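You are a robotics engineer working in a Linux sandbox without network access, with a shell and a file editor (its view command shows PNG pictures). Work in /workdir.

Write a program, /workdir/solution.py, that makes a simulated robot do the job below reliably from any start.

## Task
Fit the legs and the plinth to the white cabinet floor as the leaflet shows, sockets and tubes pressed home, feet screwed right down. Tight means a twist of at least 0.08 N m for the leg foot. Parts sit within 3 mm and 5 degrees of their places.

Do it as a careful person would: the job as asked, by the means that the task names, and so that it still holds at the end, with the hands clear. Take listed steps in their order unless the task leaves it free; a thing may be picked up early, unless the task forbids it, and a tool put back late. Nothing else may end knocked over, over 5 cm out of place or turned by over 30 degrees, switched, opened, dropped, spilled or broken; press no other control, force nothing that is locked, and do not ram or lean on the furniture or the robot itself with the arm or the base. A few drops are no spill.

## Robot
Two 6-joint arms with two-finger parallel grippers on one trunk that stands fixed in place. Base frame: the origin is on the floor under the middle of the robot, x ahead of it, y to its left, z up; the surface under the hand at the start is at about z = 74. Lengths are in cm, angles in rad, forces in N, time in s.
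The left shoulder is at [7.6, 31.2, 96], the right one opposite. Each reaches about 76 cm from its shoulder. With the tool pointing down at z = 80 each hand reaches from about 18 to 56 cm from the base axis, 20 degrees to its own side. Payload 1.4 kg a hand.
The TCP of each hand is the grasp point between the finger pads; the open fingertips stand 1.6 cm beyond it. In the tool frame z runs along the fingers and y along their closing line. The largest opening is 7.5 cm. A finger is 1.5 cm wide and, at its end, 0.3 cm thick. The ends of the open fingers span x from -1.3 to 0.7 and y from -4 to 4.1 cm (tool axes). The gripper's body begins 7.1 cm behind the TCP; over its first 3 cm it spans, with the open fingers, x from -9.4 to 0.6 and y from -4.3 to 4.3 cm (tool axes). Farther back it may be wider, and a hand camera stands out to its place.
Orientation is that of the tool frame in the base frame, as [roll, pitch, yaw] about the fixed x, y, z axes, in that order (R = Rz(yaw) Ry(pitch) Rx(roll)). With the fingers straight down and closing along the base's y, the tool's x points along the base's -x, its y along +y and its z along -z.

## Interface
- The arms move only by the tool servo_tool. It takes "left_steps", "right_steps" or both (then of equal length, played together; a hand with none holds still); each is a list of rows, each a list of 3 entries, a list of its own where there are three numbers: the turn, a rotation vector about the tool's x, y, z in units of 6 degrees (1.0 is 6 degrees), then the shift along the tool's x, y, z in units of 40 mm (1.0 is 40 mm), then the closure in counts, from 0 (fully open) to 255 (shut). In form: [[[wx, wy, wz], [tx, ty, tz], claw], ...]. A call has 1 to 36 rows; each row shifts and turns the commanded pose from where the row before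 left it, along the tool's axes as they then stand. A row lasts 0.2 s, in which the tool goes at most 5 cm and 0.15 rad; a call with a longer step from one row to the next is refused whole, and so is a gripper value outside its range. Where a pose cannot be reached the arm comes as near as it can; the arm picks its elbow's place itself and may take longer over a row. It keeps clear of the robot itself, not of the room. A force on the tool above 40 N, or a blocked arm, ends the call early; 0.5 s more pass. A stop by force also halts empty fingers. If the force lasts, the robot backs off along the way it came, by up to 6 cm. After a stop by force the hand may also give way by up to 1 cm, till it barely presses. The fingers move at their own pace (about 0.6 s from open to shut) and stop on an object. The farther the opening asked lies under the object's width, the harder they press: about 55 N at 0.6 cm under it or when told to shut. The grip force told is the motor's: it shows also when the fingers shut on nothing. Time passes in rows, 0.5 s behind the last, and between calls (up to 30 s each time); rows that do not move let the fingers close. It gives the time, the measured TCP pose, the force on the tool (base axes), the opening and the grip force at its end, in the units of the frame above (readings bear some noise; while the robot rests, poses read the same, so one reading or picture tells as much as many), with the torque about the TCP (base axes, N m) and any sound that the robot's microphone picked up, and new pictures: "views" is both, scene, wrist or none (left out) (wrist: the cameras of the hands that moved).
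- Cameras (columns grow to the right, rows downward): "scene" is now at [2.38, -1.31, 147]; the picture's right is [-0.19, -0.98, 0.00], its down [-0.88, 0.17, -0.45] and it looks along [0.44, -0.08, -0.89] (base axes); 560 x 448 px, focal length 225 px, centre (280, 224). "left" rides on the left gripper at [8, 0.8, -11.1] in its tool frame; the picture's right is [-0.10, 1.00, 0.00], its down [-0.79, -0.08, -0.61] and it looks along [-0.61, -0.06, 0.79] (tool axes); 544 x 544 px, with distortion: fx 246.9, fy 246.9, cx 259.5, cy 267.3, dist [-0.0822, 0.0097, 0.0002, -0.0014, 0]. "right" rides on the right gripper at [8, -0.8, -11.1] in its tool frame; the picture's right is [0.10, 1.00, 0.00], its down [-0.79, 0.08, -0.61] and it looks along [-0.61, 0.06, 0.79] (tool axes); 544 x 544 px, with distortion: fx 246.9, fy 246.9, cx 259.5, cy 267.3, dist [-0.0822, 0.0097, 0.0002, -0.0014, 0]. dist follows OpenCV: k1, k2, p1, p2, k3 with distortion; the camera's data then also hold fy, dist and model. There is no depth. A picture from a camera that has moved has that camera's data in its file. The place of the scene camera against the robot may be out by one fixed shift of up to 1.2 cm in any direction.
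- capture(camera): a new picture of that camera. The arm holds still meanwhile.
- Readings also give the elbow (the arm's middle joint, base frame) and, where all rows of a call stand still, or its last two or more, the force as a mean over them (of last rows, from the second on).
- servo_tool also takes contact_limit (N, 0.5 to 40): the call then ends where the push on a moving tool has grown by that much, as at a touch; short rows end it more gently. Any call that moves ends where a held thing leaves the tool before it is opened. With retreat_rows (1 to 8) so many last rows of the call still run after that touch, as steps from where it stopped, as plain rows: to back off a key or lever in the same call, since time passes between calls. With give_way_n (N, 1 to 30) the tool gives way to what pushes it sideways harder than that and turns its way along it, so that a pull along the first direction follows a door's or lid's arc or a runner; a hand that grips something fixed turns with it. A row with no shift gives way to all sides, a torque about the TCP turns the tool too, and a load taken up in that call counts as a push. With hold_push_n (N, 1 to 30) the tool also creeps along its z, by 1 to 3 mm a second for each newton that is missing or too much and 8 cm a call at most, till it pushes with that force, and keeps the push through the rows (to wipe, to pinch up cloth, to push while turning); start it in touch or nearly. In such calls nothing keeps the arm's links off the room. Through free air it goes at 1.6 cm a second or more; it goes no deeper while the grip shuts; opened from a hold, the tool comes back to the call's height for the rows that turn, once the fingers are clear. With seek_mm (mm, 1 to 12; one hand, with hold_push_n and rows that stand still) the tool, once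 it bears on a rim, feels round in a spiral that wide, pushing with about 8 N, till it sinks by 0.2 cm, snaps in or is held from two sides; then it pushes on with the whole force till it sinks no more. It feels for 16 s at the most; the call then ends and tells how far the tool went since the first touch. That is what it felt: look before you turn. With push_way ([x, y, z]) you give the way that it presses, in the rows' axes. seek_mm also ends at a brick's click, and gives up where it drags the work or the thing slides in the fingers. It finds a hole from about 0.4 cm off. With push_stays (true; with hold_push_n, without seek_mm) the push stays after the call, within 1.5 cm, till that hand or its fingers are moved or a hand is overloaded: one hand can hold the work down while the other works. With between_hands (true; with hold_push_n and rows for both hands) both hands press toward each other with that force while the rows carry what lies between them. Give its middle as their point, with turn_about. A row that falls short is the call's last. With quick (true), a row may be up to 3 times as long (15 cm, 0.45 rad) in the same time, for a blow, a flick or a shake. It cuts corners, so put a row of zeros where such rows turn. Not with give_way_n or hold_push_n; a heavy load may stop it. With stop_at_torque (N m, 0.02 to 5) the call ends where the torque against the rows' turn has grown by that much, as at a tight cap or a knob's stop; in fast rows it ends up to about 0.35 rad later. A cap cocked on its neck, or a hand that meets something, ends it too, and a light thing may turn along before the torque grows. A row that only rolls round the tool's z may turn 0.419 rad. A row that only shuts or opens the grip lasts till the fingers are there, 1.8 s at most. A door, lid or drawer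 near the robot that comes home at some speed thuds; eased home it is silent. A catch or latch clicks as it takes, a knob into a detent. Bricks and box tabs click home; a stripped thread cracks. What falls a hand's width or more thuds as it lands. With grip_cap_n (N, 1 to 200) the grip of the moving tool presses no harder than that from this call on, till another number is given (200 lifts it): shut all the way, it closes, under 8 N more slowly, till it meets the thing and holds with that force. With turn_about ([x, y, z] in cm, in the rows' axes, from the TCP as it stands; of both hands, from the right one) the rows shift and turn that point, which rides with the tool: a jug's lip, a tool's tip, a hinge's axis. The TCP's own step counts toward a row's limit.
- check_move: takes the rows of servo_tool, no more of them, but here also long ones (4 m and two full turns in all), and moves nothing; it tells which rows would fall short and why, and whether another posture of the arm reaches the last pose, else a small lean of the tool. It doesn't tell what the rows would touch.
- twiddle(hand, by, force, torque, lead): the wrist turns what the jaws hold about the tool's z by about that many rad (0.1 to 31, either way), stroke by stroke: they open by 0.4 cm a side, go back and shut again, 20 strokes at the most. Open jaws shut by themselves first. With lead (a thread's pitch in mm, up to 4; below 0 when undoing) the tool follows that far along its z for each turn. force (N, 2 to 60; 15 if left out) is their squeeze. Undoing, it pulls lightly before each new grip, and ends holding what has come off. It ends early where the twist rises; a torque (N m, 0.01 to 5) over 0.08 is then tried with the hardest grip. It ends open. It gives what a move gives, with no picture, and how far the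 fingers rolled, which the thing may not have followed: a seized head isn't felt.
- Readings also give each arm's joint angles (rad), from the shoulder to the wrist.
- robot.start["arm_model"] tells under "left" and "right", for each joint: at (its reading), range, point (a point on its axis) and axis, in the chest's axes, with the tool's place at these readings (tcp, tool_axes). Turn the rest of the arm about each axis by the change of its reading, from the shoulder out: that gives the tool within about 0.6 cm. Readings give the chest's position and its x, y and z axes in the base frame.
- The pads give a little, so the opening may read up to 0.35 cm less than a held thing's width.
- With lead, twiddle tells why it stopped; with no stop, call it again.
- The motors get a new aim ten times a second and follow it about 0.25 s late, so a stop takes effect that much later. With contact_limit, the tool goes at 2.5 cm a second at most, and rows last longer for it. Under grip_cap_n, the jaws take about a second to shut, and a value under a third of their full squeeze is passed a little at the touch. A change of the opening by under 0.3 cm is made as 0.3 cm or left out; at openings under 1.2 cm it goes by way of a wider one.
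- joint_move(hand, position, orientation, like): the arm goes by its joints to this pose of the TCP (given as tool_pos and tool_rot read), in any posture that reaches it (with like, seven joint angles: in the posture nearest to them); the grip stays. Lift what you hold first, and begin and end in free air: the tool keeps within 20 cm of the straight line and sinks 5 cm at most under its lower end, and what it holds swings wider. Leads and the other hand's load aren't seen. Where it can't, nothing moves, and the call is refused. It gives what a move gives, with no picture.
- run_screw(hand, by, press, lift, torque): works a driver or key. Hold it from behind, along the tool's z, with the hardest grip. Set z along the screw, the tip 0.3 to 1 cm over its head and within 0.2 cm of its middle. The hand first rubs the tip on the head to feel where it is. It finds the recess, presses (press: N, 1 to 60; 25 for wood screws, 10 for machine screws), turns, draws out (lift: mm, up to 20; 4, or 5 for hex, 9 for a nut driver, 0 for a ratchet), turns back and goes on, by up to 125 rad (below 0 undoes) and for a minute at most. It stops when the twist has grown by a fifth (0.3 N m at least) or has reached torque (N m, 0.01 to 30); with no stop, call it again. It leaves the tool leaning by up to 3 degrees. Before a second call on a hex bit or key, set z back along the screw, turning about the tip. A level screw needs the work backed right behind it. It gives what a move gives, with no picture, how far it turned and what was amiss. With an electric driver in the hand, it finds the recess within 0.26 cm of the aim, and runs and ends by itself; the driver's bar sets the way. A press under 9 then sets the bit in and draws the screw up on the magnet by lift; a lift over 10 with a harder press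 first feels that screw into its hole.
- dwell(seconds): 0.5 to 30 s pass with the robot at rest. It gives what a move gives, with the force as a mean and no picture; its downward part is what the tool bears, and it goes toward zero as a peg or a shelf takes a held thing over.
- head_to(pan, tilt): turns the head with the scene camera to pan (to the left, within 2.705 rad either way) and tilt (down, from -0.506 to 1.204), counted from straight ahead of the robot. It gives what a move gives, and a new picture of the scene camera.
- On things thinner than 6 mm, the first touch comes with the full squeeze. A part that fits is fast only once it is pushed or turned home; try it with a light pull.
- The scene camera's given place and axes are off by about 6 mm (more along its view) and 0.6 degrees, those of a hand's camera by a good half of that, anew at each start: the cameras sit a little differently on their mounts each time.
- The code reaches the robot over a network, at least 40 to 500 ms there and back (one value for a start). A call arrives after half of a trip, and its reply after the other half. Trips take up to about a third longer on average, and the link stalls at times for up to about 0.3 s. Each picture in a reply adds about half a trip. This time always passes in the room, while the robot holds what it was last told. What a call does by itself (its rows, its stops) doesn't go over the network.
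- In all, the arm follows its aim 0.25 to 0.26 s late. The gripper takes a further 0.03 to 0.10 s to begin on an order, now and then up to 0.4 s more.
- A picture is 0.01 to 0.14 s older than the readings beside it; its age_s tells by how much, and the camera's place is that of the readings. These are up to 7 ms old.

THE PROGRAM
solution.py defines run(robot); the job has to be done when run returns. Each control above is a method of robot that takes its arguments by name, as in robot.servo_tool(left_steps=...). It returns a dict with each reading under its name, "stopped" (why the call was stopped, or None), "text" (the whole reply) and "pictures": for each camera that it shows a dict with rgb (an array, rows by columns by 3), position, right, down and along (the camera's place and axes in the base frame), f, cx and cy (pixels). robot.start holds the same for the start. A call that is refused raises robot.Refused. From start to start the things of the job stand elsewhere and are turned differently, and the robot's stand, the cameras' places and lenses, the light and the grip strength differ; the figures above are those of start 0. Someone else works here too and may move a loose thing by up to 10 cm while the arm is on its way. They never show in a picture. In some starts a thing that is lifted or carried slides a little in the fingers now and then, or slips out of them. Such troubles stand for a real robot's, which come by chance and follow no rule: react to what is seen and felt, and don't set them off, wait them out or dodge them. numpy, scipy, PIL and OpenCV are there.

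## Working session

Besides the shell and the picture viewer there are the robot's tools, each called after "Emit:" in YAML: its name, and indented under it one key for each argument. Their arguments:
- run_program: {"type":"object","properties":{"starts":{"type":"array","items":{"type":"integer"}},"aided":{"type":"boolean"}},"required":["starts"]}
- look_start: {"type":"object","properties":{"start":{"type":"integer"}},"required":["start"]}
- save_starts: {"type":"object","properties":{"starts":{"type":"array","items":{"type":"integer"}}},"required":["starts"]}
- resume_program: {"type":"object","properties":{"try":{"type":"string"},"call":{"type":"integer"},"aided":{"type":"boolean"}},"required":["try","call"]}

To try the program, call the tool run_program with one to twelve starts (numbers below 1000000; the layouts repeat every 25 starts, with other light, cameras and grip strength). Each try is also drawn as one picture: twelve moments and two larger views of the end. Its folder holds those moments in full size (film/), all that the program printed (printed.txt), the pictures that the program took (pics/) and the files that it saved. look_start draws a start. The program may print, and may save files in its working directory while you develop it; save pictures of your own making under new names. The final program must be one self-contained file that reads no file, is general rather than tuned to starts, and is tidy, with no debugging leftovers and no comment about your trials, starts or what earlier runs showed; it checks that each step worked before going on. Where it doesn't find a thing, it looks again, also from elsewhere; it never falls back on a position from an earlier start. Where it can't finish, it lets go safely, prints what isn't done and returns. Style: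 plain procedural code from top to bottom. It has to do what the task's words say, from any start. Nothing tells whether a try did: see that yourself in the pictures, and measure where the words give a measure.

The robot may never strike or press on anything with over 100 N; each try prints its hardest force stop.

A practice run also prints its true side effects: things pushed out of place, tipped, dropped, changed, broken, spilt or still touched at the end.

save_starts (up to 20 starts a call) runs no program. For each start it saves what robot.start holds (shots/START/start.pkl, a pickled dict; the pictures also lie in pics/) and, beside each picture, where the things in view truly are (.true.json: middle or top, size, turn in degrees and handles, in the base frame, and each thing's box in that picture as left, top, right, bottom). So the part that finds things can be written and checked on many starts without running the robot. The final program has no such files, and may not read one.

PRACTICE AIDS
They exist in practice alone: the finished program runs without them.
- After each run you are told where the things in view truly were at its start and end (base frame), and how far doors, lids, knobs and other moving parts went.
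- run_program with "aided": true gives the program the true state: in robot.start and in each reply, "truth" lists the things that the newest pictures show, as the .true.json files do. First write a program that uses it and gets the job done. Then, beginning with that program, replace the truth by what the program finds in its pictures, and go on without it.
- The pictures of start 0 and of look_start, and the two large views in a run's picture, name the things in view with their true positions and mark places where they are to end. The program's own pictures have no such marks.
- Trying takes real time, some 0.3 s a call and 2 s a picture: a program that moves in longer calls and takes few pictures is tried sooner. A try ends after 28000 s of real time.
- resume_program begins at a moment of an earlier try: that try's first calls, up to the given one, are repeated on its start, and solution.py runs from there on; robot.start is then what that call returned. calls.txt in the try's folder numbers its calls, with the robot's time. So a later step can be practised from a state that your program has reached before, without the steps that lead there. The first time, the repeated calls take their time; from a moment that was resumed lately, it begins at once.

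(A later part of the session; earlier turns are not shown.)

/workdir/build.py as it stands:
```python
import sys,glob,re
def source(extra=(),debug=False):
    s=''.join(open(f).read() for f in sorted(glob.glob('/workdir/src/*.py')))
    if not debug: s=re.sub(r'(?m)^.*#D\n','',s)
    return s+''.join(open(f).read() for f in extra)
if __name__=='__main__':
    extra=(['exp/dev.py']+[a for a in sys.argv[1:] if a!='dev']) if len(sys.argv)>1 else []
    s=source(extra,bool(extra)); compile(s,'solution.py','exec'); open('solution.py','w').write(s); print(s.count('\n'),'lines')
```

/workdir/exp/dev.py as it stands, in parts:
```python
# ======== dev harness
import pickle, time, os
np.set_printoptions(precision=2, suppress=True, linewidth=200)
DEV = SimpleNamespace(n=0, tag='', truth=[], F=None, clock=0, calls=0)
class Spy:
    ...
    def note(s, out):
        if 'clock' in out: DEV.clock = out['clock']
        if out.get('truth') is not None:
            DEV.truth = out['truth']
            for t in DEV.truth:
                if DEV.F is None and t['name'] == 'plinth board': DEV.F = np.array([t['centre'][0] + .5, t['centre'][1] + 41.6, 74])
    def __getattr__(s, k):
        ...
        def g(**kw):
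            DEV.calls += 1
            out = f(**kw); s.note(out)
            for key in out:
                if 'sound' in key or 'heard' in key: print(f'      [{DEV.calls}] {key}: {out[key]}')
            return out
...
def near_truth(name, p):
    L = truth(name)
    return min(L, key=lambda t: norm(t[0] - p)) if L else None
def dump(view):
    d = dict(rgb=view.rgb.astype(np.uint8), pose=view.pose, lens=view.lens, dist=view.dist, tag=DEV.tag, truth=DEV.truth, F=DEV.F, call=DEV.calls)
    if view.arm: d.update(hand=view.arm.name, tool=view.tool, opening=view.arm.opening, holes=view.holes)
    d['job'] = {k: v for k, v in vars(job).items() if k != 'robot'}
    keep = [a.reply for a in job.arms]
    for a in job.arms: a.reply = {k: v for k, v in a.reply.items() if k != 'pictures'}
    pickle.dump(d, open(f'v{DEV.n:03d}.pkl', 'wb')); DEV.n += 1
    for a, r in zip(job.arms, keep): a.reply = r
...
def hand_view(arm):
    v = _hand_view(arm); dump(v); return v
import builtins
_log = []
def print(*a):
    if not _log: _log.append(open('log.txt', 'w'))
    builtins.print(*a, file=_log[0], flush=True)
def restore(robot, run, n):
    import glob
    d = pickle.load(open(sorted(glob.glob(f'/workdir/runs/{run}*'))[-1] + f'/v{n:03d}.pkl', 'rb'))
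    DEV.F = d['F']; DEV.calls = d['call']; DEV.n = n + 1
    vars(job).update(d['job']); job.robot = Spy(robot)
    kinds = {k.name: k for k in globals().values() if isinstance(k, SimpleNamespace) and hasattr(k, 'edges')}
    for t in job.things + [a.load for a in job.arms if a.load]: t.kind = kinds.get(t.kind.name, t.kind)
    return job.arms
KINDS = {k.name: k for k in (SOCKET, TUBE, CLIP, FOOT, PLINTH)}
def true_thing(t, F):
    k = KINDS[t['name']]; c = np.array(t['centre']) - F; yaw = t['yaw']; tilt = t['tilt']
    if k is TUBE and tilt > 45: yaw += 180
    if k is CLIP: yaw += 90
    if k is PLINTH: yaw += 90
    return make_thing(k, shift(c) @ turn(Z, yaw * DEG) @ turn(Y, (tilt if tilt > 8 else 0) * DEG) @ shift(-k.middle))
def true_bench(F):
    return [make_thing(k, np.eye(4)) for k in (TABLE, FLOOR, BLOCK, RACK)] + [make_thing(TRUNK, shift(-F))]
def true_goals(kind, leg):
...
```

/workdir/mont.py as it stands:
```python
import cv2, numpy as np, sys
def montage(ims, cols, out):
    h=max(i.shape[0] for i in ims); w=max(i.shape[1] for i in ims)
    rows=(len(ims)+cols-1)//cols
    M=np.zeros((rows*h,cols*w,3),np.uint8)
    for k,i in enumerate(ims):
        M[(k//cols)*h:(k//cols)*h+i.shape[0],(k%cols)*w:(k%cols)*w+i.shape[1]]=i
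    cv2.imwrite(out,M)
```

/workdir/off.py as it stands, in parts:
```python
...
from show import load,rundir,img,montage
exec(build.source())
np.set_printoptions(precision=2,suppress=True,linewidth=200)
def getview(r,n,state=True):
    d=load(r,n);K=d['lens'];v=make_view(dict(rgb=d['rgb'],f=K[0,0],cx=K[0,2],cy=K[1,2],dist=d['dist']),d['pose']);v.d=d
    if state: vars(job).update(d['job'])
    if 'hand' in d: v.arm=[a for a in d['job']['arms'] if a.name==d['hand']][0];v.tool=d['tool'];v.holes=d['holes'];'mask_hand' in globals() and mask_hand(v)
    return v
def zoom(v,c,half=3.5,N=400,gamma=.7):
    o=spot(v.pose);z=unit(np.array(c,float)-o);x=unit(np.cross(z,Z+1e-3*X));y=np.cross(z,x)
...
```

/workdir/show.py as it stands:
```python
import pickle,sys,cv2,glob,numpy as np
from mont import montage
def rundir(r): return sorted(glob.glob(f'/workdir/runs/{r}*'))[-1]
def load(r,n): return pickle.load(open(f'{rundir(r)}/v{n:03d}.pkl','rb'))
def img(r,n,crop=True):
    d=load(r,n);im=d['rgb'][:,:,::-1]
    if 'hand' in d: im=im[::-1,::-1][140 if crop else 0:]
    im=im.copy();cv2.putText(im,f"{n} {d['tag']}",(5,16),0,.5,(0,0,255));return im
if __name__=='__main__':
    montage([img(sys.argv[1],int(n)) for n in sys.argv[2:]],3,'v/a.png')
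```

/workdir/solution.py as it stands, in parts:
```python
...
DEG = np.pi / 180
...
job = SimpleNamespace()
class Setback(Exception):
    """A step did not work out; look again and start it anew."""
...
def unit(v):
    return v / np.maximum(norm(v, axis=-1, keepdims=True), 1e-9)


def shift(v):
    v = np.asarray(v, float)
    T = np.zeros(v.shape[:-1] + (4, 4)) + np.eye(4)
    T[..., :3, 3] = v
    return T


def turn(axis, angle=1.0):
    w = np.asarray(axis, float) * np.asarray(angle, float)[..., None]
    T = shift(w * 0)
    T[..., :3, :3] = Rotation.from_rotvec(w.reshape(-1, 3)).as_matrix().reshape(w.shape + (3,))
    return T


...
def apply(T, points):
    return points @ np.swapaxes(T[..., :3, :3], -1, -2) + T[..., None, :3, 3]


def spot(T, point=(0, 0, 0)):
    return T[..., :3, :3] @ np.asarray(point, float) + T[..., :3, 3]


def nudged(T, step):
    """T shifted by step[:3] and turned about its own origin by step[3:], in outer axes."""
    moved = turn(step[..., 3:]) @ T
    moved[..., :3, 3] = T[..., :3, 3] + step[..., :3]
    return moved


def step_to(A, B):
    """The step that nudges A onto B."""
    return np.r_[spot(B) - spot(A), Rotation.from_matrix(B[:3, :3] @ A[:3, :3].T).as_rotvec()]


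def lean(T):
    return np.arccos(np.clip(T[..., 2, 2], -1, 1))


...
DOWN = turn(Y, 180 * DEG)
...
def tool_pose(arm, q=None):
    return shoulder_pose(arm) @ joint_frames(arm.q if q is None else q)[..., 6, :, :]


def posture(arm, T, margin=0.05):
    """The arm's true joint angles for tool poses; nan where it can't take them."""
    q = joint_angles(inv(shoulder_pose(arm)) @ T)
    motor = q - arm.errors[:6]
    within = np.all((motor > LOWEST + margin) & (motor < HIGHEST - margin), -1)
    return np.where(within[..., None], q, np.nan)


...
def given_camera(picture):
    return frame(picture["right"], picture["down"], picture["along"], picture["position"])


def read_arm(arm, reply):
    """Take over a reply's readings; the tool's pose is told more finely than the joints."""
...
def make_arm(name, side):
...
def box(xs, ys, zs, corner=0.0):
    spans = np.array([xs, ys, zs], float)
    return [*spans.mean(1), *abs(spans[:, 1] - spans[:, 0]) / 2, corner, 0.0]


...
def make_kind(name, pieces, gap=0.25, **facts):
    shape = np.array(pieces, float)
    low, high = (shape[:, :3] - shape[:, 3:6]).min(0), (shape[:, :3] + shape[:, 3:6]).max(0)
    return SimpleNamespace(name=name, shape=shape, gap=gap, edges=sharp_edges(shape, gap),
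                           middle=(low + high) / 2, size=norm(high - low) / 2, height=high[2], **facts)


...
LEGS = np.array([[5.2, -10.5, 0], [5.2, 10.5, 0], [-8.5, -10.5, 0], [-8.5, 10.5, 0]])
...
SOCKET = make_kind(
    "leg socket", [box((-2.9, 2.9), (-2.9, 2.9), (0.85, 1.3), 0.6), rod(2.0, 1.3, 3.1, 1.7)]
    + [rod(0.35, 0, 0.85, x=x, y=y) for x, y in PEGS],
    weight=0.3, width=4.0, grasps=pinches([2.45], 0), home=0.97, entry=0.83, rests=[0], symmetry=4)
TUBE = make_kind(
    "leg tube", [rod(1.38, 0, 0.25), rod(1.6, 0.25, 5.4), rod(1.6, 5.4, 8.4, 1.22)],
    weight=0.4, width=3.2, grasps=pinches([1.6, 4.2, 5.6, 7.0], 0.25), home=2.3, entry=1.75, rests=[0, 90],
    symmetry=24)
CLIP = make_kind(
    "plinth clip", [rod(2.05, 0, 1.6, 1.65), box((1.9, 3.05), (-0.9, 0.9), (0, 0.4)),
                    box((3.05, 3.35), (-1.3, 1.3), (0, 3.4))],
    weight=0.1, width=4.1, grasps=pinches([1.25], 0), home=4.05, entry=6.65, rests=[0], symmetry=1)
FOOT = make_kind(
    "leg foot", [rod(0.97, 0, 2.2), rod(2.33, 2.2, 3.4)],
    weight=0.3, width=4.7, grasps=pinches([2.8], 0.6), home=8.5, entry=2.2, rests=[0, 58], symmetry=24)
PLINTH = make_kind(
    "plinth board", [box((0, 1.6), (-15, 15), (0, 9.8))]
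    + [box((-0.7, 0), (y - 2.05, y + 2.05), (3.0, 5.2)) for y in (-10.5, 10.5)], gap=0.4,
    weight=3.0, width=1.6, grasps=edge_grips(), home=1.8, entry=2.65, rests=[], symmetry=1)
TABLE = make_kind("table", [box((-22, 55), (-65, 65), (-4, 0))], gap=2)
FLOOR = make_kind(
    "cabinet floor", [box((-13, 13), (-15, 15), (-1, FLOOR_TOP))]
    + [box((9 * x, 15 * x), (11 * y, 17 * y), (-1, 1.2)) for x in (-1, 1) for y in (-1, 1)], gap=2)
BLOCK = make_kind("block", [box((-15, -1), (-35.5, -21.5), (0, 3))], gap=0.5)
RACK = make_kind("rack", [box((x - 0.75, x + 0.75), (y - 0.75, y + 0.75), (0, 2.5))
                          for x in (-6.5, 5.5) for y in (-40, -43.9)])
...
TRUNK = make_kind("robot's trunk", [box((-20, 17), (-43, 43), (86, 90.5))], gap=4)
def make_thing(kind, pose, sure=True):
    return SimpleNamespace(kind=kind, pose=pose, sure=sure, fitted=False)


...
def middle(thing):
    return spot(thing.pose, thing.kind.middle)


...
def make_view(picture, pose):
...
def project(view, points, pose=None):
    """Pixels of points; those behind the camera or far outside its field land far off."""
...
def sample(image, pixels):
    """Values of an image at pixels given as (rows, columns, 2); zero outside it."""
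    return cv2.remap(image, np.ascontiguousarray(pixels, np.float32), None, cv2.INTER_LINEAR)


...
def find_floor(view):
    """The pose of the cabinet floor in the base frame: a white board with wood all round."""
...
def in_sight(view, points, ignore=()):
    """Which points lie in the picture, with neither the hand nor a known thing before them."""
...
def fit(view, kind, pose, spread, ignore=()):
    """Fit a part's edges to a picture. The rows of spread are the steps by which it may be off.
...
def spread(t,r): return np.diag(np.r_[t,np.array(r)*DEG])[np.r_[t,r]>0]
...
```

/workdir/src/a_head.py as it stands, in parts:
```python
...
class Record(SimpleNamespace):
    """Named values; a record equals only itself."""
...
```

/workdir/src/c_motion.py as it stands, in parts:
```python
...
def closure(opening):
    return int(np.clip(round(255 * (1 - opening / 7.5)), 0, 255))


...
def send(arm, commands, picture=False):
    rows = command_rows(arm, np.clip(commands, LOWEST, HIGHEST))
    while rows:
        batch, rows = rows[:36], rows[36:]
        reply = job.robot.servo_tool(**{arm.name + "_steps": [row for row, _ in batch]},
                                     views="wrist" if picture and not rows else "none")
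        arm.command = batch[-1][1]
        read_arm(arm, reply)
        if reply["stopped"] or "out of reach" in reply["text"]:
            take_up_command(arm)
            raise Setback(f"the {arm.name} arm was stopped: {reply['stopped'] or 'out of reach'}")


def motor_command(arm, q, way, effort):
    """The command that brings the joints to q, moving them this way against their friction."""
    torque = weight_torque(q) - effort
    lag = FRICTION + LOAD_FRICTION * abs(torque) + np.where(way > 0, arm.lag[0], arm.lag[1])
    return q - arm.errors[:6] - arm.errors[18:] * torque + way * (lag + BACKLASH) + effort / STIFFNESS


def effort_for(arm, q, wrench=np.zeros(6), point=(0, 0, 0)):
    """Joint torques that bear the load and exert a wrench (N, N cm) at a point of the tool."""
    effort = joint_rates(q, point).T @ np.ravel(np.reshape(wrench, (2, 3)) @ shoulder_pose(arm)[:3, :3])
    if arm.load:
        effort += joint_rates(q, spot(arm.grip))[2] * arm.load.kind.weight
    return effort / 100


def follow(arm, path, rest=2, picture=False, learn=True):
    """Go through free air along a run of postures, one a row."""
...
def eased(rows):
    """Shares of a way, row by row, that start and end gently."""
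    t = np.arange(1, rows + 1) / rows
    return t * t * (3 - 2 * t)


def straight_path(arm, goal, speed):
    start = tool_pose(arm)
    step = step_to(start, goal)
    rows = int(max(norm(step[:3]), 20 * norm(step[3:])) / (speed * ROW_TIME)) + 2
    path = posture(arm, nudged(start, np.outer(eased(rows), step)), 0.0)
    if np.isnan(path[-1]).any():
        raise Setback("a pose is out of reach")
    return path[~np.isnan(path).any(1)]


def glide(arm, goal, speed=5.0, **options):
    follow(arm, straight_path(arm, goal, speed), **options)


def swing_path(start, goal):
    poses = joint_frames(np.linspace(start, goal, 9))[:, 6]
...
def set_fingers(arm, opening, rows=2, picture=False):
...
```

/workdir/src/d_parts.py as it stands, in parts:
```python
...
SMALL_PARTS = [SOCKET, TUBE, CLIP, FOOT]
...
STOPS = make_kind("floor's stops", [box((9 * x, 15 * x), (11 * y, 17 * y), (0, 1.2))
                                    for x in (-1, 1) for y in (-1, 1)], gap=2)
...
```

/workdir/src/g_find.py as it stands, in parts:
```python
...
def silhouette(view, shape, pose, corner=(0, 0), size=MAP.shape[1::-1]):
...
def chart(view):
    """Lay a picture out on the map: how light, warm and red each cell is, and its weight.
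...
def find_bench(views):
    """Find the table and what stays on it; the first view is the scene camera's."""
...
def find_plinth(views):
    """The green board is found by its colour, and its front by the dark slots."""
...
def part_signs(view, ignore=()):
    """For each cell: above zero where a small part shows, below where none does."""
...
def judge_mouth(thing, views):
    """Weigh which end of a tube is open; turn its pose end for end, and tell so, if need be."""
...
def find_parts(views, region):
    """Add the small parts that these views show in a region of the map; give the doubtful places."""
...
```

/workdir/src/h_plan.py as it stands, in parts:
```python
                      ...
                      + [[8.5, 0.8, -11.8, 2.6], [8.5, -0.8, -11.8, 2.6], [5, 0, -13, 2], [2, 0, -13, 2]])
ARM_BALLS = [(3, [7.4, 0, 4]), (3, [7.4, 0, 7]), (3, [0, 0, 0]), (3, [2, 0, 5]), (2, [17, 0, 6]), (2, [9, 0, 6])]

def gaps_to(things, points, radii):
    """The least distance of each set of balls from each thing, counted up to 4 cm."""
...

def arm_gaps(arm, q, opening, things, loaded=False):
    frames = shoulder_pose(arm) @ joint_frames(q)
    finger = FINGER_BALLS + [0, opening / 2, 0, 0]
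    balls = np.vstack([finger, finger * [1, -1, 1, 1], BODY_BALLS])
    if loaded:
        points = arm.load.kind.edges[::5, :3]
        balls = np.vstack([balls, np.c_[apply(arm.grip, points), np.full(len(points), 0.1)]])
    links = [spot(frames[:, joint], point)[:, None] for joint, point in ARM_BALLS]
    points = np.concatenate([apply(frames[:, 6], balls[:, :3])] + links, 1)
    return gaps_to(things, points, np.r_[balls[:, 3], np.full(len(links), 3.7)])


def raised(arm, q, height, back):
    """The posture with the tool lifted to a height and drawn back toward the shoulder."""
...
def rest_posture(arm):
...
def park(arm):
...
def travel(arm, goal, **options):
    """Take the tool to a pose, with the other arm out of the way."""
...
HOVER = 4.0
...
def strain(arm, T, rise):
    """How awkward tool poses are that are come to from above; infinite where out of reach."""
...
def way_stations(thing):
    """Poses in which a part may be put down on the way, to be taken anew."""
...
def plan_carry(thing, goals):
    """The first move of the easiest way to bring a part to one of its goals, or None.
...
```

```bash
cd /workdir && cat > src/i_look.py <<'E'
# ---------------------------------------------------------------- looking round

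def aimed(arm, place, slant=0, sideways=0, roll=0):
    """A tool pose at a place; the fingers slant away from the shoulder (degrees)."""
    out = np.asarray(place) - spot(arm.shoulder)
    return (shift(place) @ turn(Z, np.arctan2(out[..., 1], out[..., 0])) @ turn(Y, -slant * DEG)
            @ turn(X, sideways * DEG) @ turn(Z, roll * DEG) @ DOWN)


def mask_arms(view):
    """Mark the pixels that the arms cover, but for the one that bears the camera."""
    for arm in job.arms:
        if arm is not view.arm:
            points, radii = arm_balls(arm, arm.q[None], arm.opening, bool(arm.load))
            depths = apply(inv(view.pose), points[0])[:, 2]
            for pixel, radius, depth in zip(project(view, points[0]), radii, depths):
                if depth > 5:
                    cv2.circle(view.free, pixel.astype(int).tolist(), int((radius + 2) * view.lens[0, 0] / depth), 0, -1)
    return view


def scene_view():
    for arm in job.arms:
        park(arm)
    picture = job.robot.capture(camera="scene")["pictures"]["scene"]
    return chart(mask_arms(make_view(picture, job.base @ given_camera(picture))))


def find_work_frame():
    for arm in job.arms:
        follow(arm, swing_path(arm.q, rest_posture(arm)), rest=0)
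    for pan, tilt in [(-0.1, 1.05), (0.3, 0.9), (-0.5, 0.9), (0, 1.2)]:
        job.robot.head_to(pan=pan, tilt=tilt)
        job.robot.dwell(seconds=0.5)
        picture = job.robot.capture(camera="scene")["pictures"]["scene"]
        floor = find_floor(make_view(picture, given_camera(picture)))
        if floor is not None:
            job.base = inv(floor)
            for arm in job.arms:
                arm.shoulder = job.base @ arm.root
            return
    raise Setback("the cabinet floor is not in sight")


def calibrate_arm(arm):
    """Look at the floor's holes from several sides, to learn where the hand truly is."""
    side, views = arm.side, []
    for place, slant, sideways, roll in [
            ([-2, 4 * side, 22], 10, 0, 0), ([-4, 0, 16], 20, 15 * side, 60 * side),
            ([-4, 0, 16], 20, -15 * side, -60 * side), ([-4, 6 * side, 14], 40, 0, 0),
            ([0, 0, 26], 5, 0, 0), ([0, -4 * side, 20], 15, 0, 30), ([-2, 0, 18], 15, 0, -30)]:
        postures = posture(arm, aimed(arm, place, slant + np.arange(0, 40, 3), sideways, roll))
        postures = postures[~np.isnan(postures[:, 0])]
        if len(postures) and len(views) < 4:
            follow(arm, swing_path(arm.q, postures[0]), picture=True)
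            view = hand_view(arm)
            if view.holes:
                views.append(chart(mask_arms(view)))
    follow(arm, swing_path(arm.q, raised(arm, arm.q, 22, 4)), rest=0)
    follow(arm, swing_path(arm.q, rest_posture(arm)), rest=0)
    if len(views) < 2:
        raise Setback(f"the {arm.name} hand's camera does not find the floor's holes")
    return views


def outlooks(arm):
    """Postures, clear of all that is known, from which the hand's camera sees the table."""
    bearing, out, height, slant, roll = (a.ravel() for a in np.meshgrid(
        np.arange(-60, 61, 10) * DEG, np.arange(24, 70, 6), [13, 17, 23], [-20, 0, 20, 40], [-70, 0, 70]))
    places = np.c_[spot(arm.shoulder)[:2] + np.c_[np.cos(bearing), np.sin(bearing)] * out[:, None], height]
    postures = posture(arm, aimed(arm, places, slant, 0, roll), 0.2)
    postures = postures[~np.isnan(postures[:, 0])]
    return postures[arm_gaps(arm, postures, 7.5, job.things + job.bench).min(0) > 3]


def sight_worth(view, pose, points, normals, near):
    """How well a camera at a pose sees small faces that should be seen from this near."""
    way = spot(pose) - points
    facing = np.sum(unit(way) * normals, 1)
    worth = np.clip((1.4 * facing - 0.4) * (near / norm(way, axis=1)) ** 2, 0, 0.6)
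    return worth * (sample(view.free, project(view, points + 2 * np.array([X, -X, Y, -Y])[:, None], pose)).min(0) > 0.99)


def look_at(points, normals, near, views, most):
    """Add views from the hands till the points are seen well, each from two sides."""
    def seen(view, pose):
        stand_in = Record(**{**vars(view), "pose": pose})
        return sight_worth(view, pose, points, normals, near) * in_sight(stand_in, points, small)

    small = [thing for thing in job.things if thing.kind is not PLINTH and thing.seat is None]
    need = np.maximum(1 - sum(seen(view, view.pose) for view in views), np.zeros(len(points)))
    options = [Record(arm=arm, q=q, pose=tool_pose(arm, q) @ arm.mount, checked=False)
               for arm in job.arms if not arm.load for q in outlooks(arm)]
    worth = np.array([sight_worth(option.arm.sample_view, option.pose, points, normals, near) for option in options])
    eyes, chosen = np.array([spot(option.pose) for option in options]), []
    while len(chosen) < most:
        gains = np.minimum(worth, need) @ need
        best = options[gains.argmax()]
        if gains.max() < 0.1 + 0.008 * len(points):
            break
        if best.checked:
            chosen.append(best)
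            need = np.maximum(need - worth[gains.argmax()], 0)
            worth[norm(eyes - spot(best.pose), axis=1) < 7] = 0
        else:
            best.checked = True
            worth[gains.argmax()] = seen(best.arm.sample_view, best.pose)
    for option in sorted(chosen, key=lambda option: (option.arm.side, -option.arm.side * option.q[0])):
        option.arm.claw = 0
        travel(option.arm, tool_pose(option.arm, option.q), picture=True)
        views.append(chart(mask_arms(hand_view(option.arm))))


def survey(views):
    """Find all loose parts anew, with a closer look at what is in doubt."""
    grid = MAP[::15, ::15][job.table_top[::15, ::15]] + 0.5 * Z
    in_reach = np.min([norm(grid - spot(arm.shoulder), axis=1) for arm in job.arms], 0) < 80
    grid = grid[in_reach & (grid[:, 0] < 32) & (abs(grid[:, 1]) < 58)]
    look_at(grid, Z, 32, views, 9)
    kept = [thing for thing in job.things if thing.seat is not None or thing.kind is PLINTH]
    job.things = list(kept)
    faces = [(place, Z) for place in find_parts(views, job.table_top)]
    for tube in loose(TUBE):
        judge_mouth(tube, views)
        if tube.mouth < 0.5:
            ends = [(spot(tube.pose), -tube.pose[:3, 2]), (spot(tube.pose, TUBE.height * Z), tube.pose[:3, 2])]
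            faces.append(max(ends, key=lambda end: end[1] @ (Z - X)))
    if faces:
        print('  closer', np.array(faces)[:, 0].round().tolist())  #D
        look_at(*np.swapaxes(faces, 0, 1), 22, views, 6)
        job.things = list(kept)
        find_parts(views, job.table_top)
        for tube in loose(TUBE):
            judge_mouth(tube, views)
    survey_note()  #D


def loose(kind):
    return [thing for thing in job.things if thing.kind is kind and thing.seat is None]


def first_look():
    find_work_frame()
    views = [scene_view()]
    dump(views[0])  #D
    for arm in job.arms:
        views += calibrate_arm(arm)
        arm.sample_view = Record(**{key: vars(views[-1])[key] for key in ("free", "lens", "dist")})
    find_bench(views)
    pose = find_plinth(views)
    if pose is not None:
        job.things.append(make_thing(PLINTH, pose))
        job.bench.append(make_thing(RACK, pose))
    survey(views)


def cover(view, thing):
    """How well a thing's silhouette is filled with a part's colours, from -1 to 1."""
    signs = part_signs(view, [thing])[silhouette(view, thing.kind.shape, thing.pose) > 0]
    return signs.sum() / (abs(signs).sum() + 10)


def close_look(arm, thing):
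    """Set a loose part's pose right from above it. Tells whether all is about as it was planned."""
    view = chart(hand_view(arm))
    tilts = 4 * (thing.kind is FOOT)
    pose, share, length = fit(view, thing.kind, thing.pose, spread([0.35, 0.35, 0.01], [tilts, tilts, 6]), [thing])
    change, thing.pose = step_to(thing.pose, pose), pose
    print(f'  close v{DEV.n - 1} {share:.2f} {length:.0f} cover {cover(view, thing):.2f} holes {view.holes}', mmdeg(change), versus(thing.kind, pose))  #D
    if share < 0.35 or (thing.kind is not PLINTH and share + 0.3 * cover(view, thing) < 0.6):
        raise Setback(f"the {thing.kind.name} is not where it was")
    known = len(job.things)
    find_parts([view], norm(MAP - middle(thing), axis=2) < 9)
    turned = thing.kind is TUBE and judge_mouth(thing, [view])
    return len(job.things) == known and not turned and norm(change[:3]) < 0.8 and norm(change[3:]) < 7 * DEG


def look_in_hand(arm):
    """See how the load sits in the fingers; it may have slid."""
    view, kind = hand_view(arm), arm.load.kind
    axes = np.kron(np.eye(2), view.tool[:3, :3].T)
    pose = view.tool @ arm.grip
    spin = spread([0, 0, 0], [0, 0, 3]) @ np.kron(np.eye(2), pose[:3, :3].T)
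    still = fit(view, kind, pose, np.r_[spread([0.1, 0.1, 0.05], [0, 0, 0]), spin])
    slid = fit(view, kind, pose, np.r_[spread([0.35, 0.06, 0.35], [1, 6, 0]) @ axes, 2 * spin])
    print(f'  in hand v{DEV.n - 1} holes {view.holes} still {still[1]:.2f} {still[2]:.0f}', mmdeg(step_to(pose, still[0])), versus(kind, still[0]), f'slid {slid[1]:.2f}', mmdeg(step_to(pose, slid[0])), versus(kind, slid[0]))  #D
    pose, share, _ = slid if slid[1] > still[1] + 0.07 else still
    if share > 0.3:
        arm.grip = inv(view.tool) @ pose
    return view


E
cat > src/j_hand.py <<'E'
# ---------------------------------------------------------------- handling parts

def load_pose(arm):
    return tool_pose(arm) @ arm.grip


def holds(arm):
    return abs(arm.opening + 0.1 - arm.load.kind.width) < 0.4


def take(thing, plan):
    """Pick a part up as planned; False if a close look calls for a new plan."""
    arm, before = plan.arm, thing.pose
    print(f'take {thing.kind.name} {middle(thing).round()} {arm.name} slant {lean(plan.pick @ DOWN) / DEG:.0f} moves {plan.moves} cost {plan.cost:.0f}')  #D
    arm.claw = closure(plan.opening)
    travel(arm, shift(HOVER * Z) @ plan.pick, picture=True)
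    if not close_look(arm, thing):
        return False
    change = step_to(before, thing.pose)[3:]
    if thing.kind.symmetry > 4:
        change -= before[:3, 2] * (before[:3, 2] @ change)
    pick = shift(middle(thing)) @ turn(change) @ shift(-spot(before, thing.kind.middle)) @ plan.pick
    glide(arm, pick)
    set_fingers(arm, 0, 4)
    print(f'  shut {arm.opening}', mmdeg(step_to(pick, tool_pose(arm))))  #D
    job.things.remove(thing)
    arm.load, arm.grip = thing, shift(spot(inv(tool_pose(arm)) @ pick) * [1, 0, 1]) @ plan.grip
    if not holds(arm):
        let_go(arm, plan.opening)
        raise Setback(f"the fingers missed the {thing.kind.name}")
    glide(arm, shift(HOVER * Z) @ pick, rest=0)
    return True


def let_go(arm, opening=None, rise=HOVER):
    """Open the fingers and draw the hand up, ready for a picture."""
    thing = arm.load
    thing.pose, arm.load = load_pose(arm), None
    job.things.append(thing)
    set_fingers(arm, opening or thing.kind.width + 1.5, 3)
    follow(arm, upward_path(arm, rise), picture=True)


def bring(kind, goals):
    """Bring one of the loose parts of a kind over one of the goals; gives the arm and that goal."""
    candidates = loose(kind)
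    for _ in range(8):
        plans = [(plan_carry(thing, goals), thing) for thing in candidates]
        plans = [(plan, thing) for plan, thing in plans if plan]
        if not plans:
            raise Setback(f"there is no {kind.name} that can be taken")
        plan, thing = min(plans, key=lambda entry: entry[0].cost)
        arm, candidates = plan.arm, [thing]
        if not take(thing, plan):
            continue
        last = plan.moves == 1
        rise = kind.entry + 2 if last else HOVER
        costs = strain(arm, plan.places @ inv(plan.grip), rise) + plan.to_go
        place = plan.places[np.where((plan.to_go == 0) == last, costs, np.inf).argmin()]
        travel(arm, shift(rise * Z) @ place @ inv(arm.grip), picture=True)
        if not holds(arm):
            raise Setback(f"the {kind.name} slipped from the fingers")
        look_in_hand(arm)
        if last:
            print(f'  hover slant {lean(tool_pose(arm) @ DOWN) / DEG:.0f} v{DEV.n - 1} q', arm.motor)  #D
            return arm, place
        glide(arm, shift(-0.15 * Z) @ place @ inv(arm.grip), 3)
        let_go(arm)
        thing.pose = place
    raise Setback(f"the {kind.name} can't be brought to its place")


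def push(arm, forces, point, pose=None, picture=False):
    """Press down at a point of the tool with one force a row, holding a pose softly."""
    q = arm.q if pose is None else posture(arm, pose, 0)
    q = np.where(np.isnan(q), arm.q, q)
    commands = []
    for force in forces:
        arm.effort = effort_for(arm, q, np.r_[-force * Z, 0, 0, 0], point)
        commands.append(motor_command(arm, q, np.zeros(6), arm.effort))
    job.heard = ""
    send(arm, commands, picture)


def land(arm, pose, slack):
    """Set the load down in a pose; hop and land again, with a better aim, till it is within slack."""
    for _ in range(4):
        goal = nudged(shift(-0.15 * Z) @ pose, arm.aim) @ inv(arm.grip)
        hop = max(pose[2, 3] + 1.2 - load_pose(arm)[2, 3], 0)
        top = shift(hop * Z) @ tool_pose(arm)
        follow(arm, np.vstack([straight_path(arm, top, 4)] * int(hop > 0) + [straight_path(arm, goal, 2.5, top)]),
               learn=False)
        miss = step_to(load_pose(arm), pose) * [1, 1, 0, 1, 1, 1]
        print('    land', mmdeg(step_to(pose, load_pose(arm))))  #D
        if load_pose(arm)[2, 3] > pose[2, 3] + 0.8:
            raise Setback(f"the {arm.load.kind.name} does not come down")
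        arm.aim += 0.7 * miss
        if norm(miss * [1, 1, 0, 1, 1, 2 * (arm.load.kind.symmetry <= 4)]) < slack:
            return


def pecks(gap):
    """Shifts in widening rings, to feel for a hole."""
    rings = [(0, 0)] + [(1, angle) for angle in (0, 180, 60, 240, 120, 300)] + [(1.8, angle) for angle in range(30, 360, 60)]
    return [shift(spot(turn(Z, angle * DEG), size * gap * X)) for size, angle in rings]


E
cat > src/k_job.py <<'E'
# ---------------------------------------------------------------- the steps of the job

def above_home(arm, goal):
    return load_pose(arm)[2, 3] - goal[2, 3]


def press_home(arm, goal, forces):
    """Press the load down, harder and harder, till it snaps in."""
    snapped, force = False, 5
    for harder in forces:
        upright = shift(step_to(goal, load_pose(arm))[:3]) @ goal @ inv(arm.grip)
        push(arm, [(force + harder) / 2, harder, harder], spot(arm.grip), upright)
        print(f'    {harder}N', mmdeg(step_to(goal, load_pose(arm))), job.heard, arm.reply[arm.name + '_force'])  #D
        force, snapped = harder, "snap" in job.heard and above_home(arm, goal) < 0.4
        if snapped or above_home(arm, goal) < -0.6:
            break
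    push(arm, [force / 2, 1, 0], spot(arm.grip))
    return snapped


def fit_socket(arm, goal):
    rim = shift(SOCKET.entry * Z) @ goal
    land(arm, rim, 0.08)
    for index, peck in enumerate(pecks(0.13)):
        if index % 3 == 0:
            push(arm, [2, 4], spot(arm.grip), picture=True)
            view = hand_view(arm)
            pose = view.tool @ arm.grip
            pose, share, _ = fit(view, SOCKET, shift((rim - pose)[2, 3] * Z) @ pose, spread([0.1, 0.1, 0.03], [0, 0, 2]))
            print(f'    seen v{DEV.n - 1} holes {view.holes} {share:.2f}', mmdeg(step_to(rim, pose)), 'felt', mmdeg(step_to(rim, load_pose(arm))), versus(SOCKET, pose))  #D
            if share > 0.4:
                arm.grip = inv(tool_pose(arm)) @ pose
        if index or norm(step_to(rim, load_pose(arm)) * [1, 1, 0, 1, 1, 2]) > 0.08:
            land(arm, peck @ rim, 0.07)
        if press_home(arm, goal, [15, 23, 31] if index == 0 else [15, 28]):
            return let_go(arm)
    raise Setback("the socket's pegs don't go into their holes")


def feel_in(arm, goal, gap, depth):
    """Land the load on its seat till it sinks in by this depth under a light push."""
    kind = arm.load.kind
    for peck in pecks(gap):
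        land(arm, shift(kind.entry * Z) @ peck @ goal, 0.55 * gap)
        sunk = shift((kind.entry - depth - 0.3) * Z) @ peck @ goal
        glide(arm, nudged(sunk, arm.aim) @ inv(arm.grip), 2.5, learn=False)
        print('    down', mmdeg(step_to(goal, load_pose(arm))), versus(kind, load_pose(arm)))  #D
        push(arm, [3, 5], spot(arm.grip), sunk @ inv(arm.grip))
        print('    5N', mmdeg(step_to(goal, load_pose(arm))))  #D
        if above_home(arm, goal) < kind.entry - depth:
            return
    raise Setback(f"the {kind.name} does not go onto its seat")


def fingertip_press(arm, place, forces):
    """Press down at a place with the shut fingertips, till something snaps in."""
    slants, rolls = (a.ravel() for a in np.meshgrid(np.arange(15, 50, 5), [0, -40, 40]))
    poses = aimed(arm, place, slants, 0, rolls) @ shift(-FINGERTIP)
    costs = strain(arm, poses, 3)
    if np.isinf(costs.min()):
        raise Setback("the fingertips don't reach")
    arm.claw = closure(0)
    travel(arm, shift(3 * Z) @ poses[costs.argmin()])
    glide(arm, poses[costs.argmin()], 3, learn=False)
    for force in forces:
        push(arm, [force - 8, force - 4, force, force], FINGERTIP, poses[costs.argmin()])
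        print(f'    tips {force}N', mmdeg(step_to(poses[costs.argmin()], tool_pose(arm))), job.heard)  #D
        snapped = "snap" in job.heard
        if snapped:
            break
    push(arm, [force / 2, 1, 0], FINGERTIP)
    follow(arm, upward_path(arm, HOVER + 1))
    set_fingers(arm, 7.5, 3, picture=True)
    return snapped


def fit_tube(arm, goal):
    tube = arm.load
    feel_in(arm, goal, 0.3, 0.5)
    snapped = press_home(arm, goal, [13, 17, 21])
    let_go(arm)
    tube.pose = shift(0.8 * Z) @ goal
    if not snapped and not fingertip_press(arm, spot(tube.pose, (TUBE.height - 1.0) * Z), [16, 24, 32]):
        raise Setback("the tube does not snap into its socket")


def fit_clip(arm, goal):
    feel_in(arm, goal, 0.15, 0.6)
    glide(arm, nudged(shift(-0.2 * Z) @ goal, arm.aim) @ inv(arm.grip), 3, learn=False)
    print('    slid', mmdeg(step_to(goal, load_pose(arm))))  #D
    push(arm, [3, 6, 6], spot(arm.grip), goal @ inv(arm.grip))
    print('    6N', mmdeg(step_to(goal, load_pose(arm))), job.heard)  #D
    push(arm, [2, 0], spot(arm.grip), goal @ inv(arm.grip))
    let_go(arm, rise=8)


def seats(kind, leg):
    return shift(LEGS[leg] + kind.home * Z) @ turn(Z, np.arange(kind.symmetry) * 2 * np.pi / kind.symmetry)


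def fit_part(kind, leg, skill):
    arm, goal = bring(kind, seats(kind, leg))
    thing, arm.aim = arm.load, np.zeros(6)
    skill(arm, goal)
    thing.pose = goal
    view = hand_view(arm)
    pose, share, length = fit(view, kind, goal, spread([0.03, 0.03, 0.4], [0, 0, 3]), [thing])
    print(f'  FITTED {kind.name} {leg} v{DEV.n - 1} {share:.2f} {length:.0f}', mmdeg(step_to(goal, pose)), versus(kind, goal))  #D
    thing.seat = leg


def recover():
    """After a setback: free the hands and find all loose parts anew."""
    for arm in job.arms:
        if arm.load and arm.opening < 0.25:
            arm.load = None
        if arm.load:
            follow(arm, upward_path(arm, arm.load.kind.entry + 2))
            places = way_stations(arm.load)
            place = places[strain(arm, places @ inv(arm.grip), HOVER).argmin()]
            travel(arm, shift(HOVER * Z) @ place @ inv(arm.grip))
            glide(arm, shift(-0.15 * Z) @ place @ inv(arm.grip), 3)
            let_go(arm)
    survey([scene_view()])


E
cat > src/z_run.py <<'E'
def run(robot):
    robot = Spy(robot)  #D
    vars(job).update(robot=robot, things=[], bench=[], whites={}, heard="")
    job.arms = [make_arm("left", 1), make_arm("right", -1)]
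    first_look()
    work()


def work():
    for kind, skill in [(SOCKET, fit_socket), (TUBE, fit_tube), (CLIP, fit_clip)]:
        for leg in range(kind.count):
            for attempt in range(2):
                try:
                    if attempt:
                        recover()
                    fit_part(kind, leg, skill)
                    break
                except Setback as why:
                    print("SETBACK", why)
            else:
                return
E
python3 - <<'E'
p='src/h_plan.py';s=open(p).read()
s=s.replace('''def arm_gaps(arm, q, opening, things, loaded=False):
    frames''','''def arm_balls(arm, q, opening, loaded):
    """Middles and radii of balls that stand for the arm in each of these postures."""
    frames''').replace('''    return gaps_to(things, points, np.r_[balls[:, 3], np.full(len(links), 3.7)])
''','''    return points, np.r_[balls[:, 3], np.full(len(links), 3.7)]


def arm_gaps(arm, q, opening, things, loaded=False):
    return gaps_to(things, *arm_balls(arm, q, opening, loaded))
''').replace("ARM_BALLS = [","FINGERTIP = np.array([-0.1, 0, 1.6])\nARM_BALLS = [")
open(p,'w').write(s)
p='src/c_motion.py';s=open(p).read()
s=s.replace('''def straight_path(arm, goal, speed):
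    start = tool_pose(arm)
''','''def straight_path(arm, goal, speed, start=None):
    start = tool_pose(arm) if start is None else start
''').replace('''def glide(''','''def upward_path(arm, rise):
    """Straight up by this much, or as far as the arm reaches."""
    poses = shift(np.outer(eased(int(rise / 1.2) + 2) * rise, Z)) @ tool_pose(arm)
    path = np.vstack([arm.q, posture(arm, poses, -0.03)])
    return path[~np.isnan(path[:, 0])]


def glide(''').replace('''        read_arm(arm, reply)
        if reply["stopped"]''','''        read_arm(arm, reply)
        job.heard += str(reply.get("heard") or "")
        if reply["stopped"]''')
open(p,'w').write(s)
p='exp/dev.py';s=open(p).read()
s=s.replace("print(f'      [{DEV.calls}] {key}: {out[key]}')","out[key] in ('snap',None) or print(f'      {key}: {out[key]}')")
s=s.replace("builtins.print(*a, file","builtins.print(f'{DEV.calls:4d} {DEV.clock:4.0f}', *a, file")
s=s.replace("for t in job.things + [a.load","for t in job.things + job.bench + [a.load")
s=s.replace("            DEV.truth = out['truth']\n","            DEV.truth = out['truth']\n            for t in DEV.truth: DEV.all[t['name'], tuple(t['centre'])] = t\n").replace("DEV = SimpleNamespace(n=0,","DEV = SimpleNamespace(all={}, n=0,")
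s=s.replace("[make_thing(k, np.eye(4)) for k in (TABLE, FLOOR, BLOCK, RACK)] + [make_thing(TRUNK, shift(-F))]","[make_thing(k, np.eye(4)) for k in (make_kind('table',[box((-22,48),(-65,65),(-3,0))],gap=4), FLOOR, STOPS)] + [make_thing(TRUNK, shift(-F)),make_thing(BLOCK,shift([-8,-28.5,0])),make_thing(RACK,shift([-.5,-41.15,0])@turn(Z,-90*DEG))]")
s+='''def mmdeg(d): return '[%s | %s]' % (' '.join('%.1f' % x for x in d[:3] * 10), ' '.join('%.1f' % x for x in d[3:] / DEG))
def versus(kind, P):
    c = spot(P, kind.middle); t = near_truth(kind.name, c) if DEV.F is not None else None
    return '' if t is None else '<%s y%.0f t%.0f/%.0f>' % (' '.join('%.1f' % x for x in (c - t[0]) * 10), t[1], t[2], lean(P) / DEG)
def guess_note(found, peak, best, others):
    c = spot(best.pose, best.kind.middle)
    if not DEV.all: return
    t = min(DEV.all.values(), key=lambda t: norm(t['centre'] - DEV.F - c)); d = c - t['centre'] + DEV.F
    good = t['name'] == best.kind.name and norm(d) < 1 and (abs(lean(best.pose) / DEG - t['tilt']) < 20 or best.kind is TUBE)
    if good != found: print('   guess BAD', found, c.round(), t['name'], t['tilt'], d.round(1), 'pk%.2f' % peak, ' | '.join('%s%.0f %.0f/%.0f e%.0f' % (g.kind.name.split()[1], lean(g.pose) / DEG, g.merit, g.area, g.edges) for g in [best] + others[:2]))
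def true_mouth(P):
    c = spot(P, TUBE.middle); L = [t for t in DEV.all.values() if t['name'] == 'leg tube']
    if not L: return 0
    t = min(L, key=lambda t: norm(t['centre'] - DEV.F - c))
    return np.sign(true_thing(t, DEV.F).pose[:3, 2] @ P[:3, 2])
def mouth_note(view, pose):
    u, f, d = view.uneven; del view.uneven
    open('mouth.txt', 'a').write('%d %.3f %.2f %.0f %d %.0f %.0f\\n' % (true_mouth(pose) * np.sign(f), u, abs(f), d, getattr(view, 'n', -1), *spot(pose, TUBE.middle)[:2]))
def survey_note():
    print('SURVEY v%d' % (DEV.n - 1), [len(loose(k)) for k in SMALL_PARTS + [PLINTH]], 'mouth', np.array([t.mouth * (true_mouth(t.pose) or 1) for t in loose(TUBE)]), [(b.kind.name[:3], *spot(b.pose)[:2].round().tolist()) for b in job.bench[4:]], job.bench[0].kind.low[:2])
'''
s=s.replace("pickle.dump(d, open(f'v{DEV.n:03d}.pkl', 'wb')); DEV.n += 1","pickle.dump(d, open(f'v{DEV.n:03d}.pkl', 'wb')); view.n = DEV.n; DEV.n += 1")
s=s.replace("import pickle, time, os\n","""import pickle, time, os, sys, types
sys.modules['rec'] = types.ModuleType('rec'); sys.modules['rec'].Record = Record; Record.__module__ = 'rec'
""")
open(p,'w').write(s)
p='off.py';s=open(p).read()
s=s.replace("exec(build.source())","import builtins\nexec(build.source(['exp/dev.py'],True));print=builtins.print")
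s=s.replace("    if state: vars(job).update(d['job'])\n","""    if state:
        vars(job).update(d['job']);DEV.F=d['F'];DEV.truth=d['truth'];rekind()
        for t in DEV.truth: DEV.all[t['name'], tuple(t['centre'])] = t
""").replace("v.d=d","v.d=d;v.n=n")
open(p,'w').write(s)
p='exp/dev.py';s=open(p).read()
s=s.replace("job.robot = Spy(robot)\n    kinds","job.robot = Spy(robot)\n    return rekind()\ndef rekind():\n    kinds")
open(p,'w').write(s)
E
echo "def work(): pass" > exp/e13.py; python3 build.py exp/e13.py; python3 -m pyflakes solution.py 2>&1 | head -3; df -h /workdir | tail -1
```

```text
1741 lines
python3.13: No module named pyflakes
/dev/vda        252G  2.3G   79G   3% /
```

Emit:
run_program:
  starts: [13,20]
  aided: true

```text
start 13: the program ran to its end; ended at 157 s after 30 calls; force stops 0; side effects: none; picture: runs/018_start13/film.png
truly, at the start (base frame, cm): plinth clip middle [48.2, -39.0, 75.7], turned 35.0 degrees; plinth clip middle [55.7, -47.3, 75.7], turned -112.0 degrees; plinth board middle [39.0, -55.6, 78.9], turned -180.0 degrees; leg socket middle [23.8, 8.8, 75.6], turned -20.0 degrees; leg tube middle [48.2, 9.6, 75.6], turned 174.0 degrees; leg foot middle [21.7, -28.6, 75.7], turned 171.0 degrees; leg socket middle [29.7, 33.1, 75.6], turned -32.0 degrees; leg tube middle [49.9, 14.9, 78.2], turned -95.0 degrees; leg foot middle [41.3, -46.2, 75.7], turned 19.0 degrees; leg socket middle [37.4, 11.4, 75.6], turned -160.0 degrees; leg tube middle [44.9, 21.5, 75.6], turned 18.0 degrees; leg foot middle [21.3, -35.4, 75.7], turned -160.0 degrees; leg socket middle [28.8, 20.9, 75.6], turned 151.0 degrees; leg tube middle [52.6, 34.3, 75.6], turned 60.0 degrees; leg foot middle [25.3, -62.3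, 75.7], turned 9.0 degrees; cabinet floor middle [39.5, -14.0, 74.9], turned -90.0 degrees
truly, at the end (base frame, cm): plinth clip middle [48.2, -39.0, 75.7], turned 35.0 degrees; plinth clip middle [55.7, -47.3, 75.7], turned -112.0 degrees; plinth board middle [39.0, -55.6, 78.9], turned -180.0 degrees; leg socket middle [23.8, 8.8, 75.6], turned -20.0 degrees; leg tube middle [48.2, 9.6, 75.6], turned 174.0 degrees; leg foot middle [21.7, -28.6, 75.7], turned 171.0 degrees; leg socket middle [29.7, 33.1, 75.6], turned -32.0 degrees; leg tube middle [49.9, 14.9, 78.2], turned -95.0 degrees; leg foot middle [41.3, -46.2, 75.7], turned 19.0 degrees; leg socket middle [37.4, 11.4, 75.6], turned -160.0 degrees; leg tube middle [44.9, 21.5, 75.6], turned 18.0 degrees; leg foot middle [21.3, -35.4, 75.7], turned -160.0 degrees; leg socket middle [28.8, 20.9, 75.6], turned 151.0 degrees; leg tube middle [52.6, 34.3, 75.6], turned 60.0 degrees; leg foot middle [25.3, -62.3, 75.7], turned 9.0 degrees; cabinet floor middle [39.5, -14.0, 74.9], turned -90.0 degrees

start 20: the program ran to its end; ended at 174 s after 32 calls; force stops 0; side effects: none; picture: runs/018_start20/film.png
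truly, at the start (base frame, cm): plinth clip middle [30.2, -39.3, 75.7], turned -160.0 degrees; plinth clip middle [68.4, -26.4, 75.7], turned -1.0 degrees; plinth board middle [49.0, -50.6, 78.9], turned -180.0 degrees; leg socket middle [36.2, 20.0, 75.6], turned -90.0 degrees; leg tube middle [59.4, 12.0, 75.6], turned -33.0 degrees; leg foot middle [56.9, -33.3, 75.7], turned -72.0 degrees; leg socket middle [34.4, 30.8, 75.6], turned 87.0 degrees; leg tube middle [68.4, 13.0, 75.6], turned 59.0 degrees; leg foot middle [35.9, -28.6, 75.8], turned 113.0 degrees; leg socket middle [47.0, 14.9, 75.6], turned -82.0 degrees; leg tube middle [73.1, 24.1, 75.6], turned 140.0 degrees; leg foot middle [66.8, -41.8, 75.7], turned -145.0 degrees; leg socket middle [56.2, 24.4, 75.6], turned -54.0 degrees; leg tube middle [60.7, 33.4, 75.6], turned 173.0 degrees; leg foot middle [41.3, -61.7, 75.7], turned -23.0 degrees
truly, at the end (base frame, cm): plinth clip middle [30.2, -39.3, 75.7], turned -160.0 degrees; plinth clip middle [68.4, -26.4, 75.7], turned -1.0 degrees; plinth board middle [49.0, -50.6, 78.9], turned -180.0 degrees; leg socket middle [36.2, 20.0, 75.6], turned -90.0 degrees; leg tube middle [59.4, 12.0, 75.6], turned -33.0 degrees; leg foot middle [56.9, -33.3, 75.7], turned -72.0 degrees; leg socket middle [34.4, 30.8, 75.6], turned 87.0 degrees; leg tube middle [68.4, 13.0, 75.6], turned 59.0 degrees; leg foot middle [35.9, -28.6, 75.8], turned 113.0 degrees; leg socket middle [47.0, 14.9, 75.6], turned -82.0 degrees; leg tube middle [73.1, 24.1, 75.6], turned 140.0 degrees; leg foot middle [66.8, -41.8, 75.7], turned -145.0 degrees; leg socket middle [56.2, 24.4, 75.6], turned -54.0 degrees; leg tube middle [60.7, 33.4, 75.6], turned 173.0 degrees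; leg foot middle [41.3, -61.7, 75.7], turned -23.0 degrees; cabinet floor middle [49.5, -9.0, 74.9], turned -90.0 degrees
```

```bash
cd /workdir; cat runs/018*/log.txt; cat runs/018*/mouth.txt | sort -n | column -c 160; python3 show.py 018_start20 $(seq 9 20)
```

```text
  26  110    guess BAD True [ -1. -34.   2.] leg foot 58 [-2.5 -1.7 -0.1] pk0.82 tube90 47/101 e-20 | foot0 44/76 e-12 | socket180 42/110 e-21
  26  110   closer [[-1.0, -34.0, 2.0], [-1.0, -39.0, 2.0], [-6.0, -38.0, 2.0], [5.0, 24.0, 2.0], [-4.0, -36.0, 2.0], [1.0, 34.0, 2.0], [10.0, 29.0, 8.0]]
  30  157    guess BAD True [ -1. -34.   2.] leg foot 58 [-2.5 -1.7 -0.1] pk0.82 tube90 47/101 e-20 | foot0 44/76 e-12 | socket180 42/110 e-21
  30  157    guess BAD True [ -1. -39.   2.] plinth board 0 [-0.1  2.6 -3.3] pk0.51 tube90 38/71 e-8 | foot0 7/45 e-17 | socket117 3/53 e-25
  30  157 SURVEY v17 [4, 6, 2, 3, 1] mouth [ 0.75 -0.    1.09  0.9   0.13  0.  ] [('blo', -8.0, -28.0), ('lea', 21.0, 1.0), ('rac', -0.0, -41.0)] [-20.6  -64.11]
  26  115    guess BAD True [-19. -30.   2.] plinth clip 0 [0.  0.7 0. ] pk0.76 foot180 34/47 e-3 | foot58 29/41 e-6 | foot0 28/48 e-4
  26  115    guess BAD True [ -8. -37.   5.] plinth board 0 [-8.   4.3 -0.3] pk0.45 tube90 50/96 e-15 | socket180 44/75 e-18 | tube90 31/93 e-22
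  26  115   closer [[-19.0, -30.0, 2.0], [-9.0, -37.0, 2.0], [-9.0, -19.0, 2.0], [-8.0, -37.0, 5.0], [6.0, 23.0, 2.0], [21.0, 36.0, 2.0], [7.0, 43.0, 2.0], [-13.0, -37.0, 5.0]]
  32  174    guess BAD True [-19. -30.   2.] plinth clip 0 [0.1 0.7 0. ] pk0.78 foot58 42/62 e-4 | foot180 38/62 e-8 | foot0 34/66 e-7
  32  174    guess BAD True [ -9. -37.   2.] plinth board 0 [-8.2  4.4 -3.3] pk0.64 tube90 50/93 e-22 | socket180 46/93 e-23 | foot0 35/64 e-17
  32  174 SURVEY v19 [4, 5, 1, 5, 1] mouth [0.8  0.26 0.17 0.91 0.  ] [('blo', -8.0, -29.0), ('lea', 28.0, 3.0), ('rac', 0.0, -41.0)] [-21.36 -63.53]bash: column: command not found
Traceback (most recent call last):
  File "/workdir/show.py", line 10, in <module>
    montage([img(sys.argv[1],int(n)) for n in sys.argv[2:]],3,'v/a.png')
             ~~~^^^^^^^^^^^^^^^^^^^^
  File "/workdir/show.py", line 6, in img
    d=load(r,n);im=d['rgb'][:,:,::-1]
  File "/workdir/show.py", line 4, in load
    def load(r,n): return pickle.load(open(f'{rundir(r)}/v{n:03d}.pkl','rb'))
                          ~~~~~~~~~~~^^^^^^^^^^^^^^^^^^^^^^^^^^^^^^^^^^^^^^^^
ModuleNotFoundError: No module named 'rec'
```

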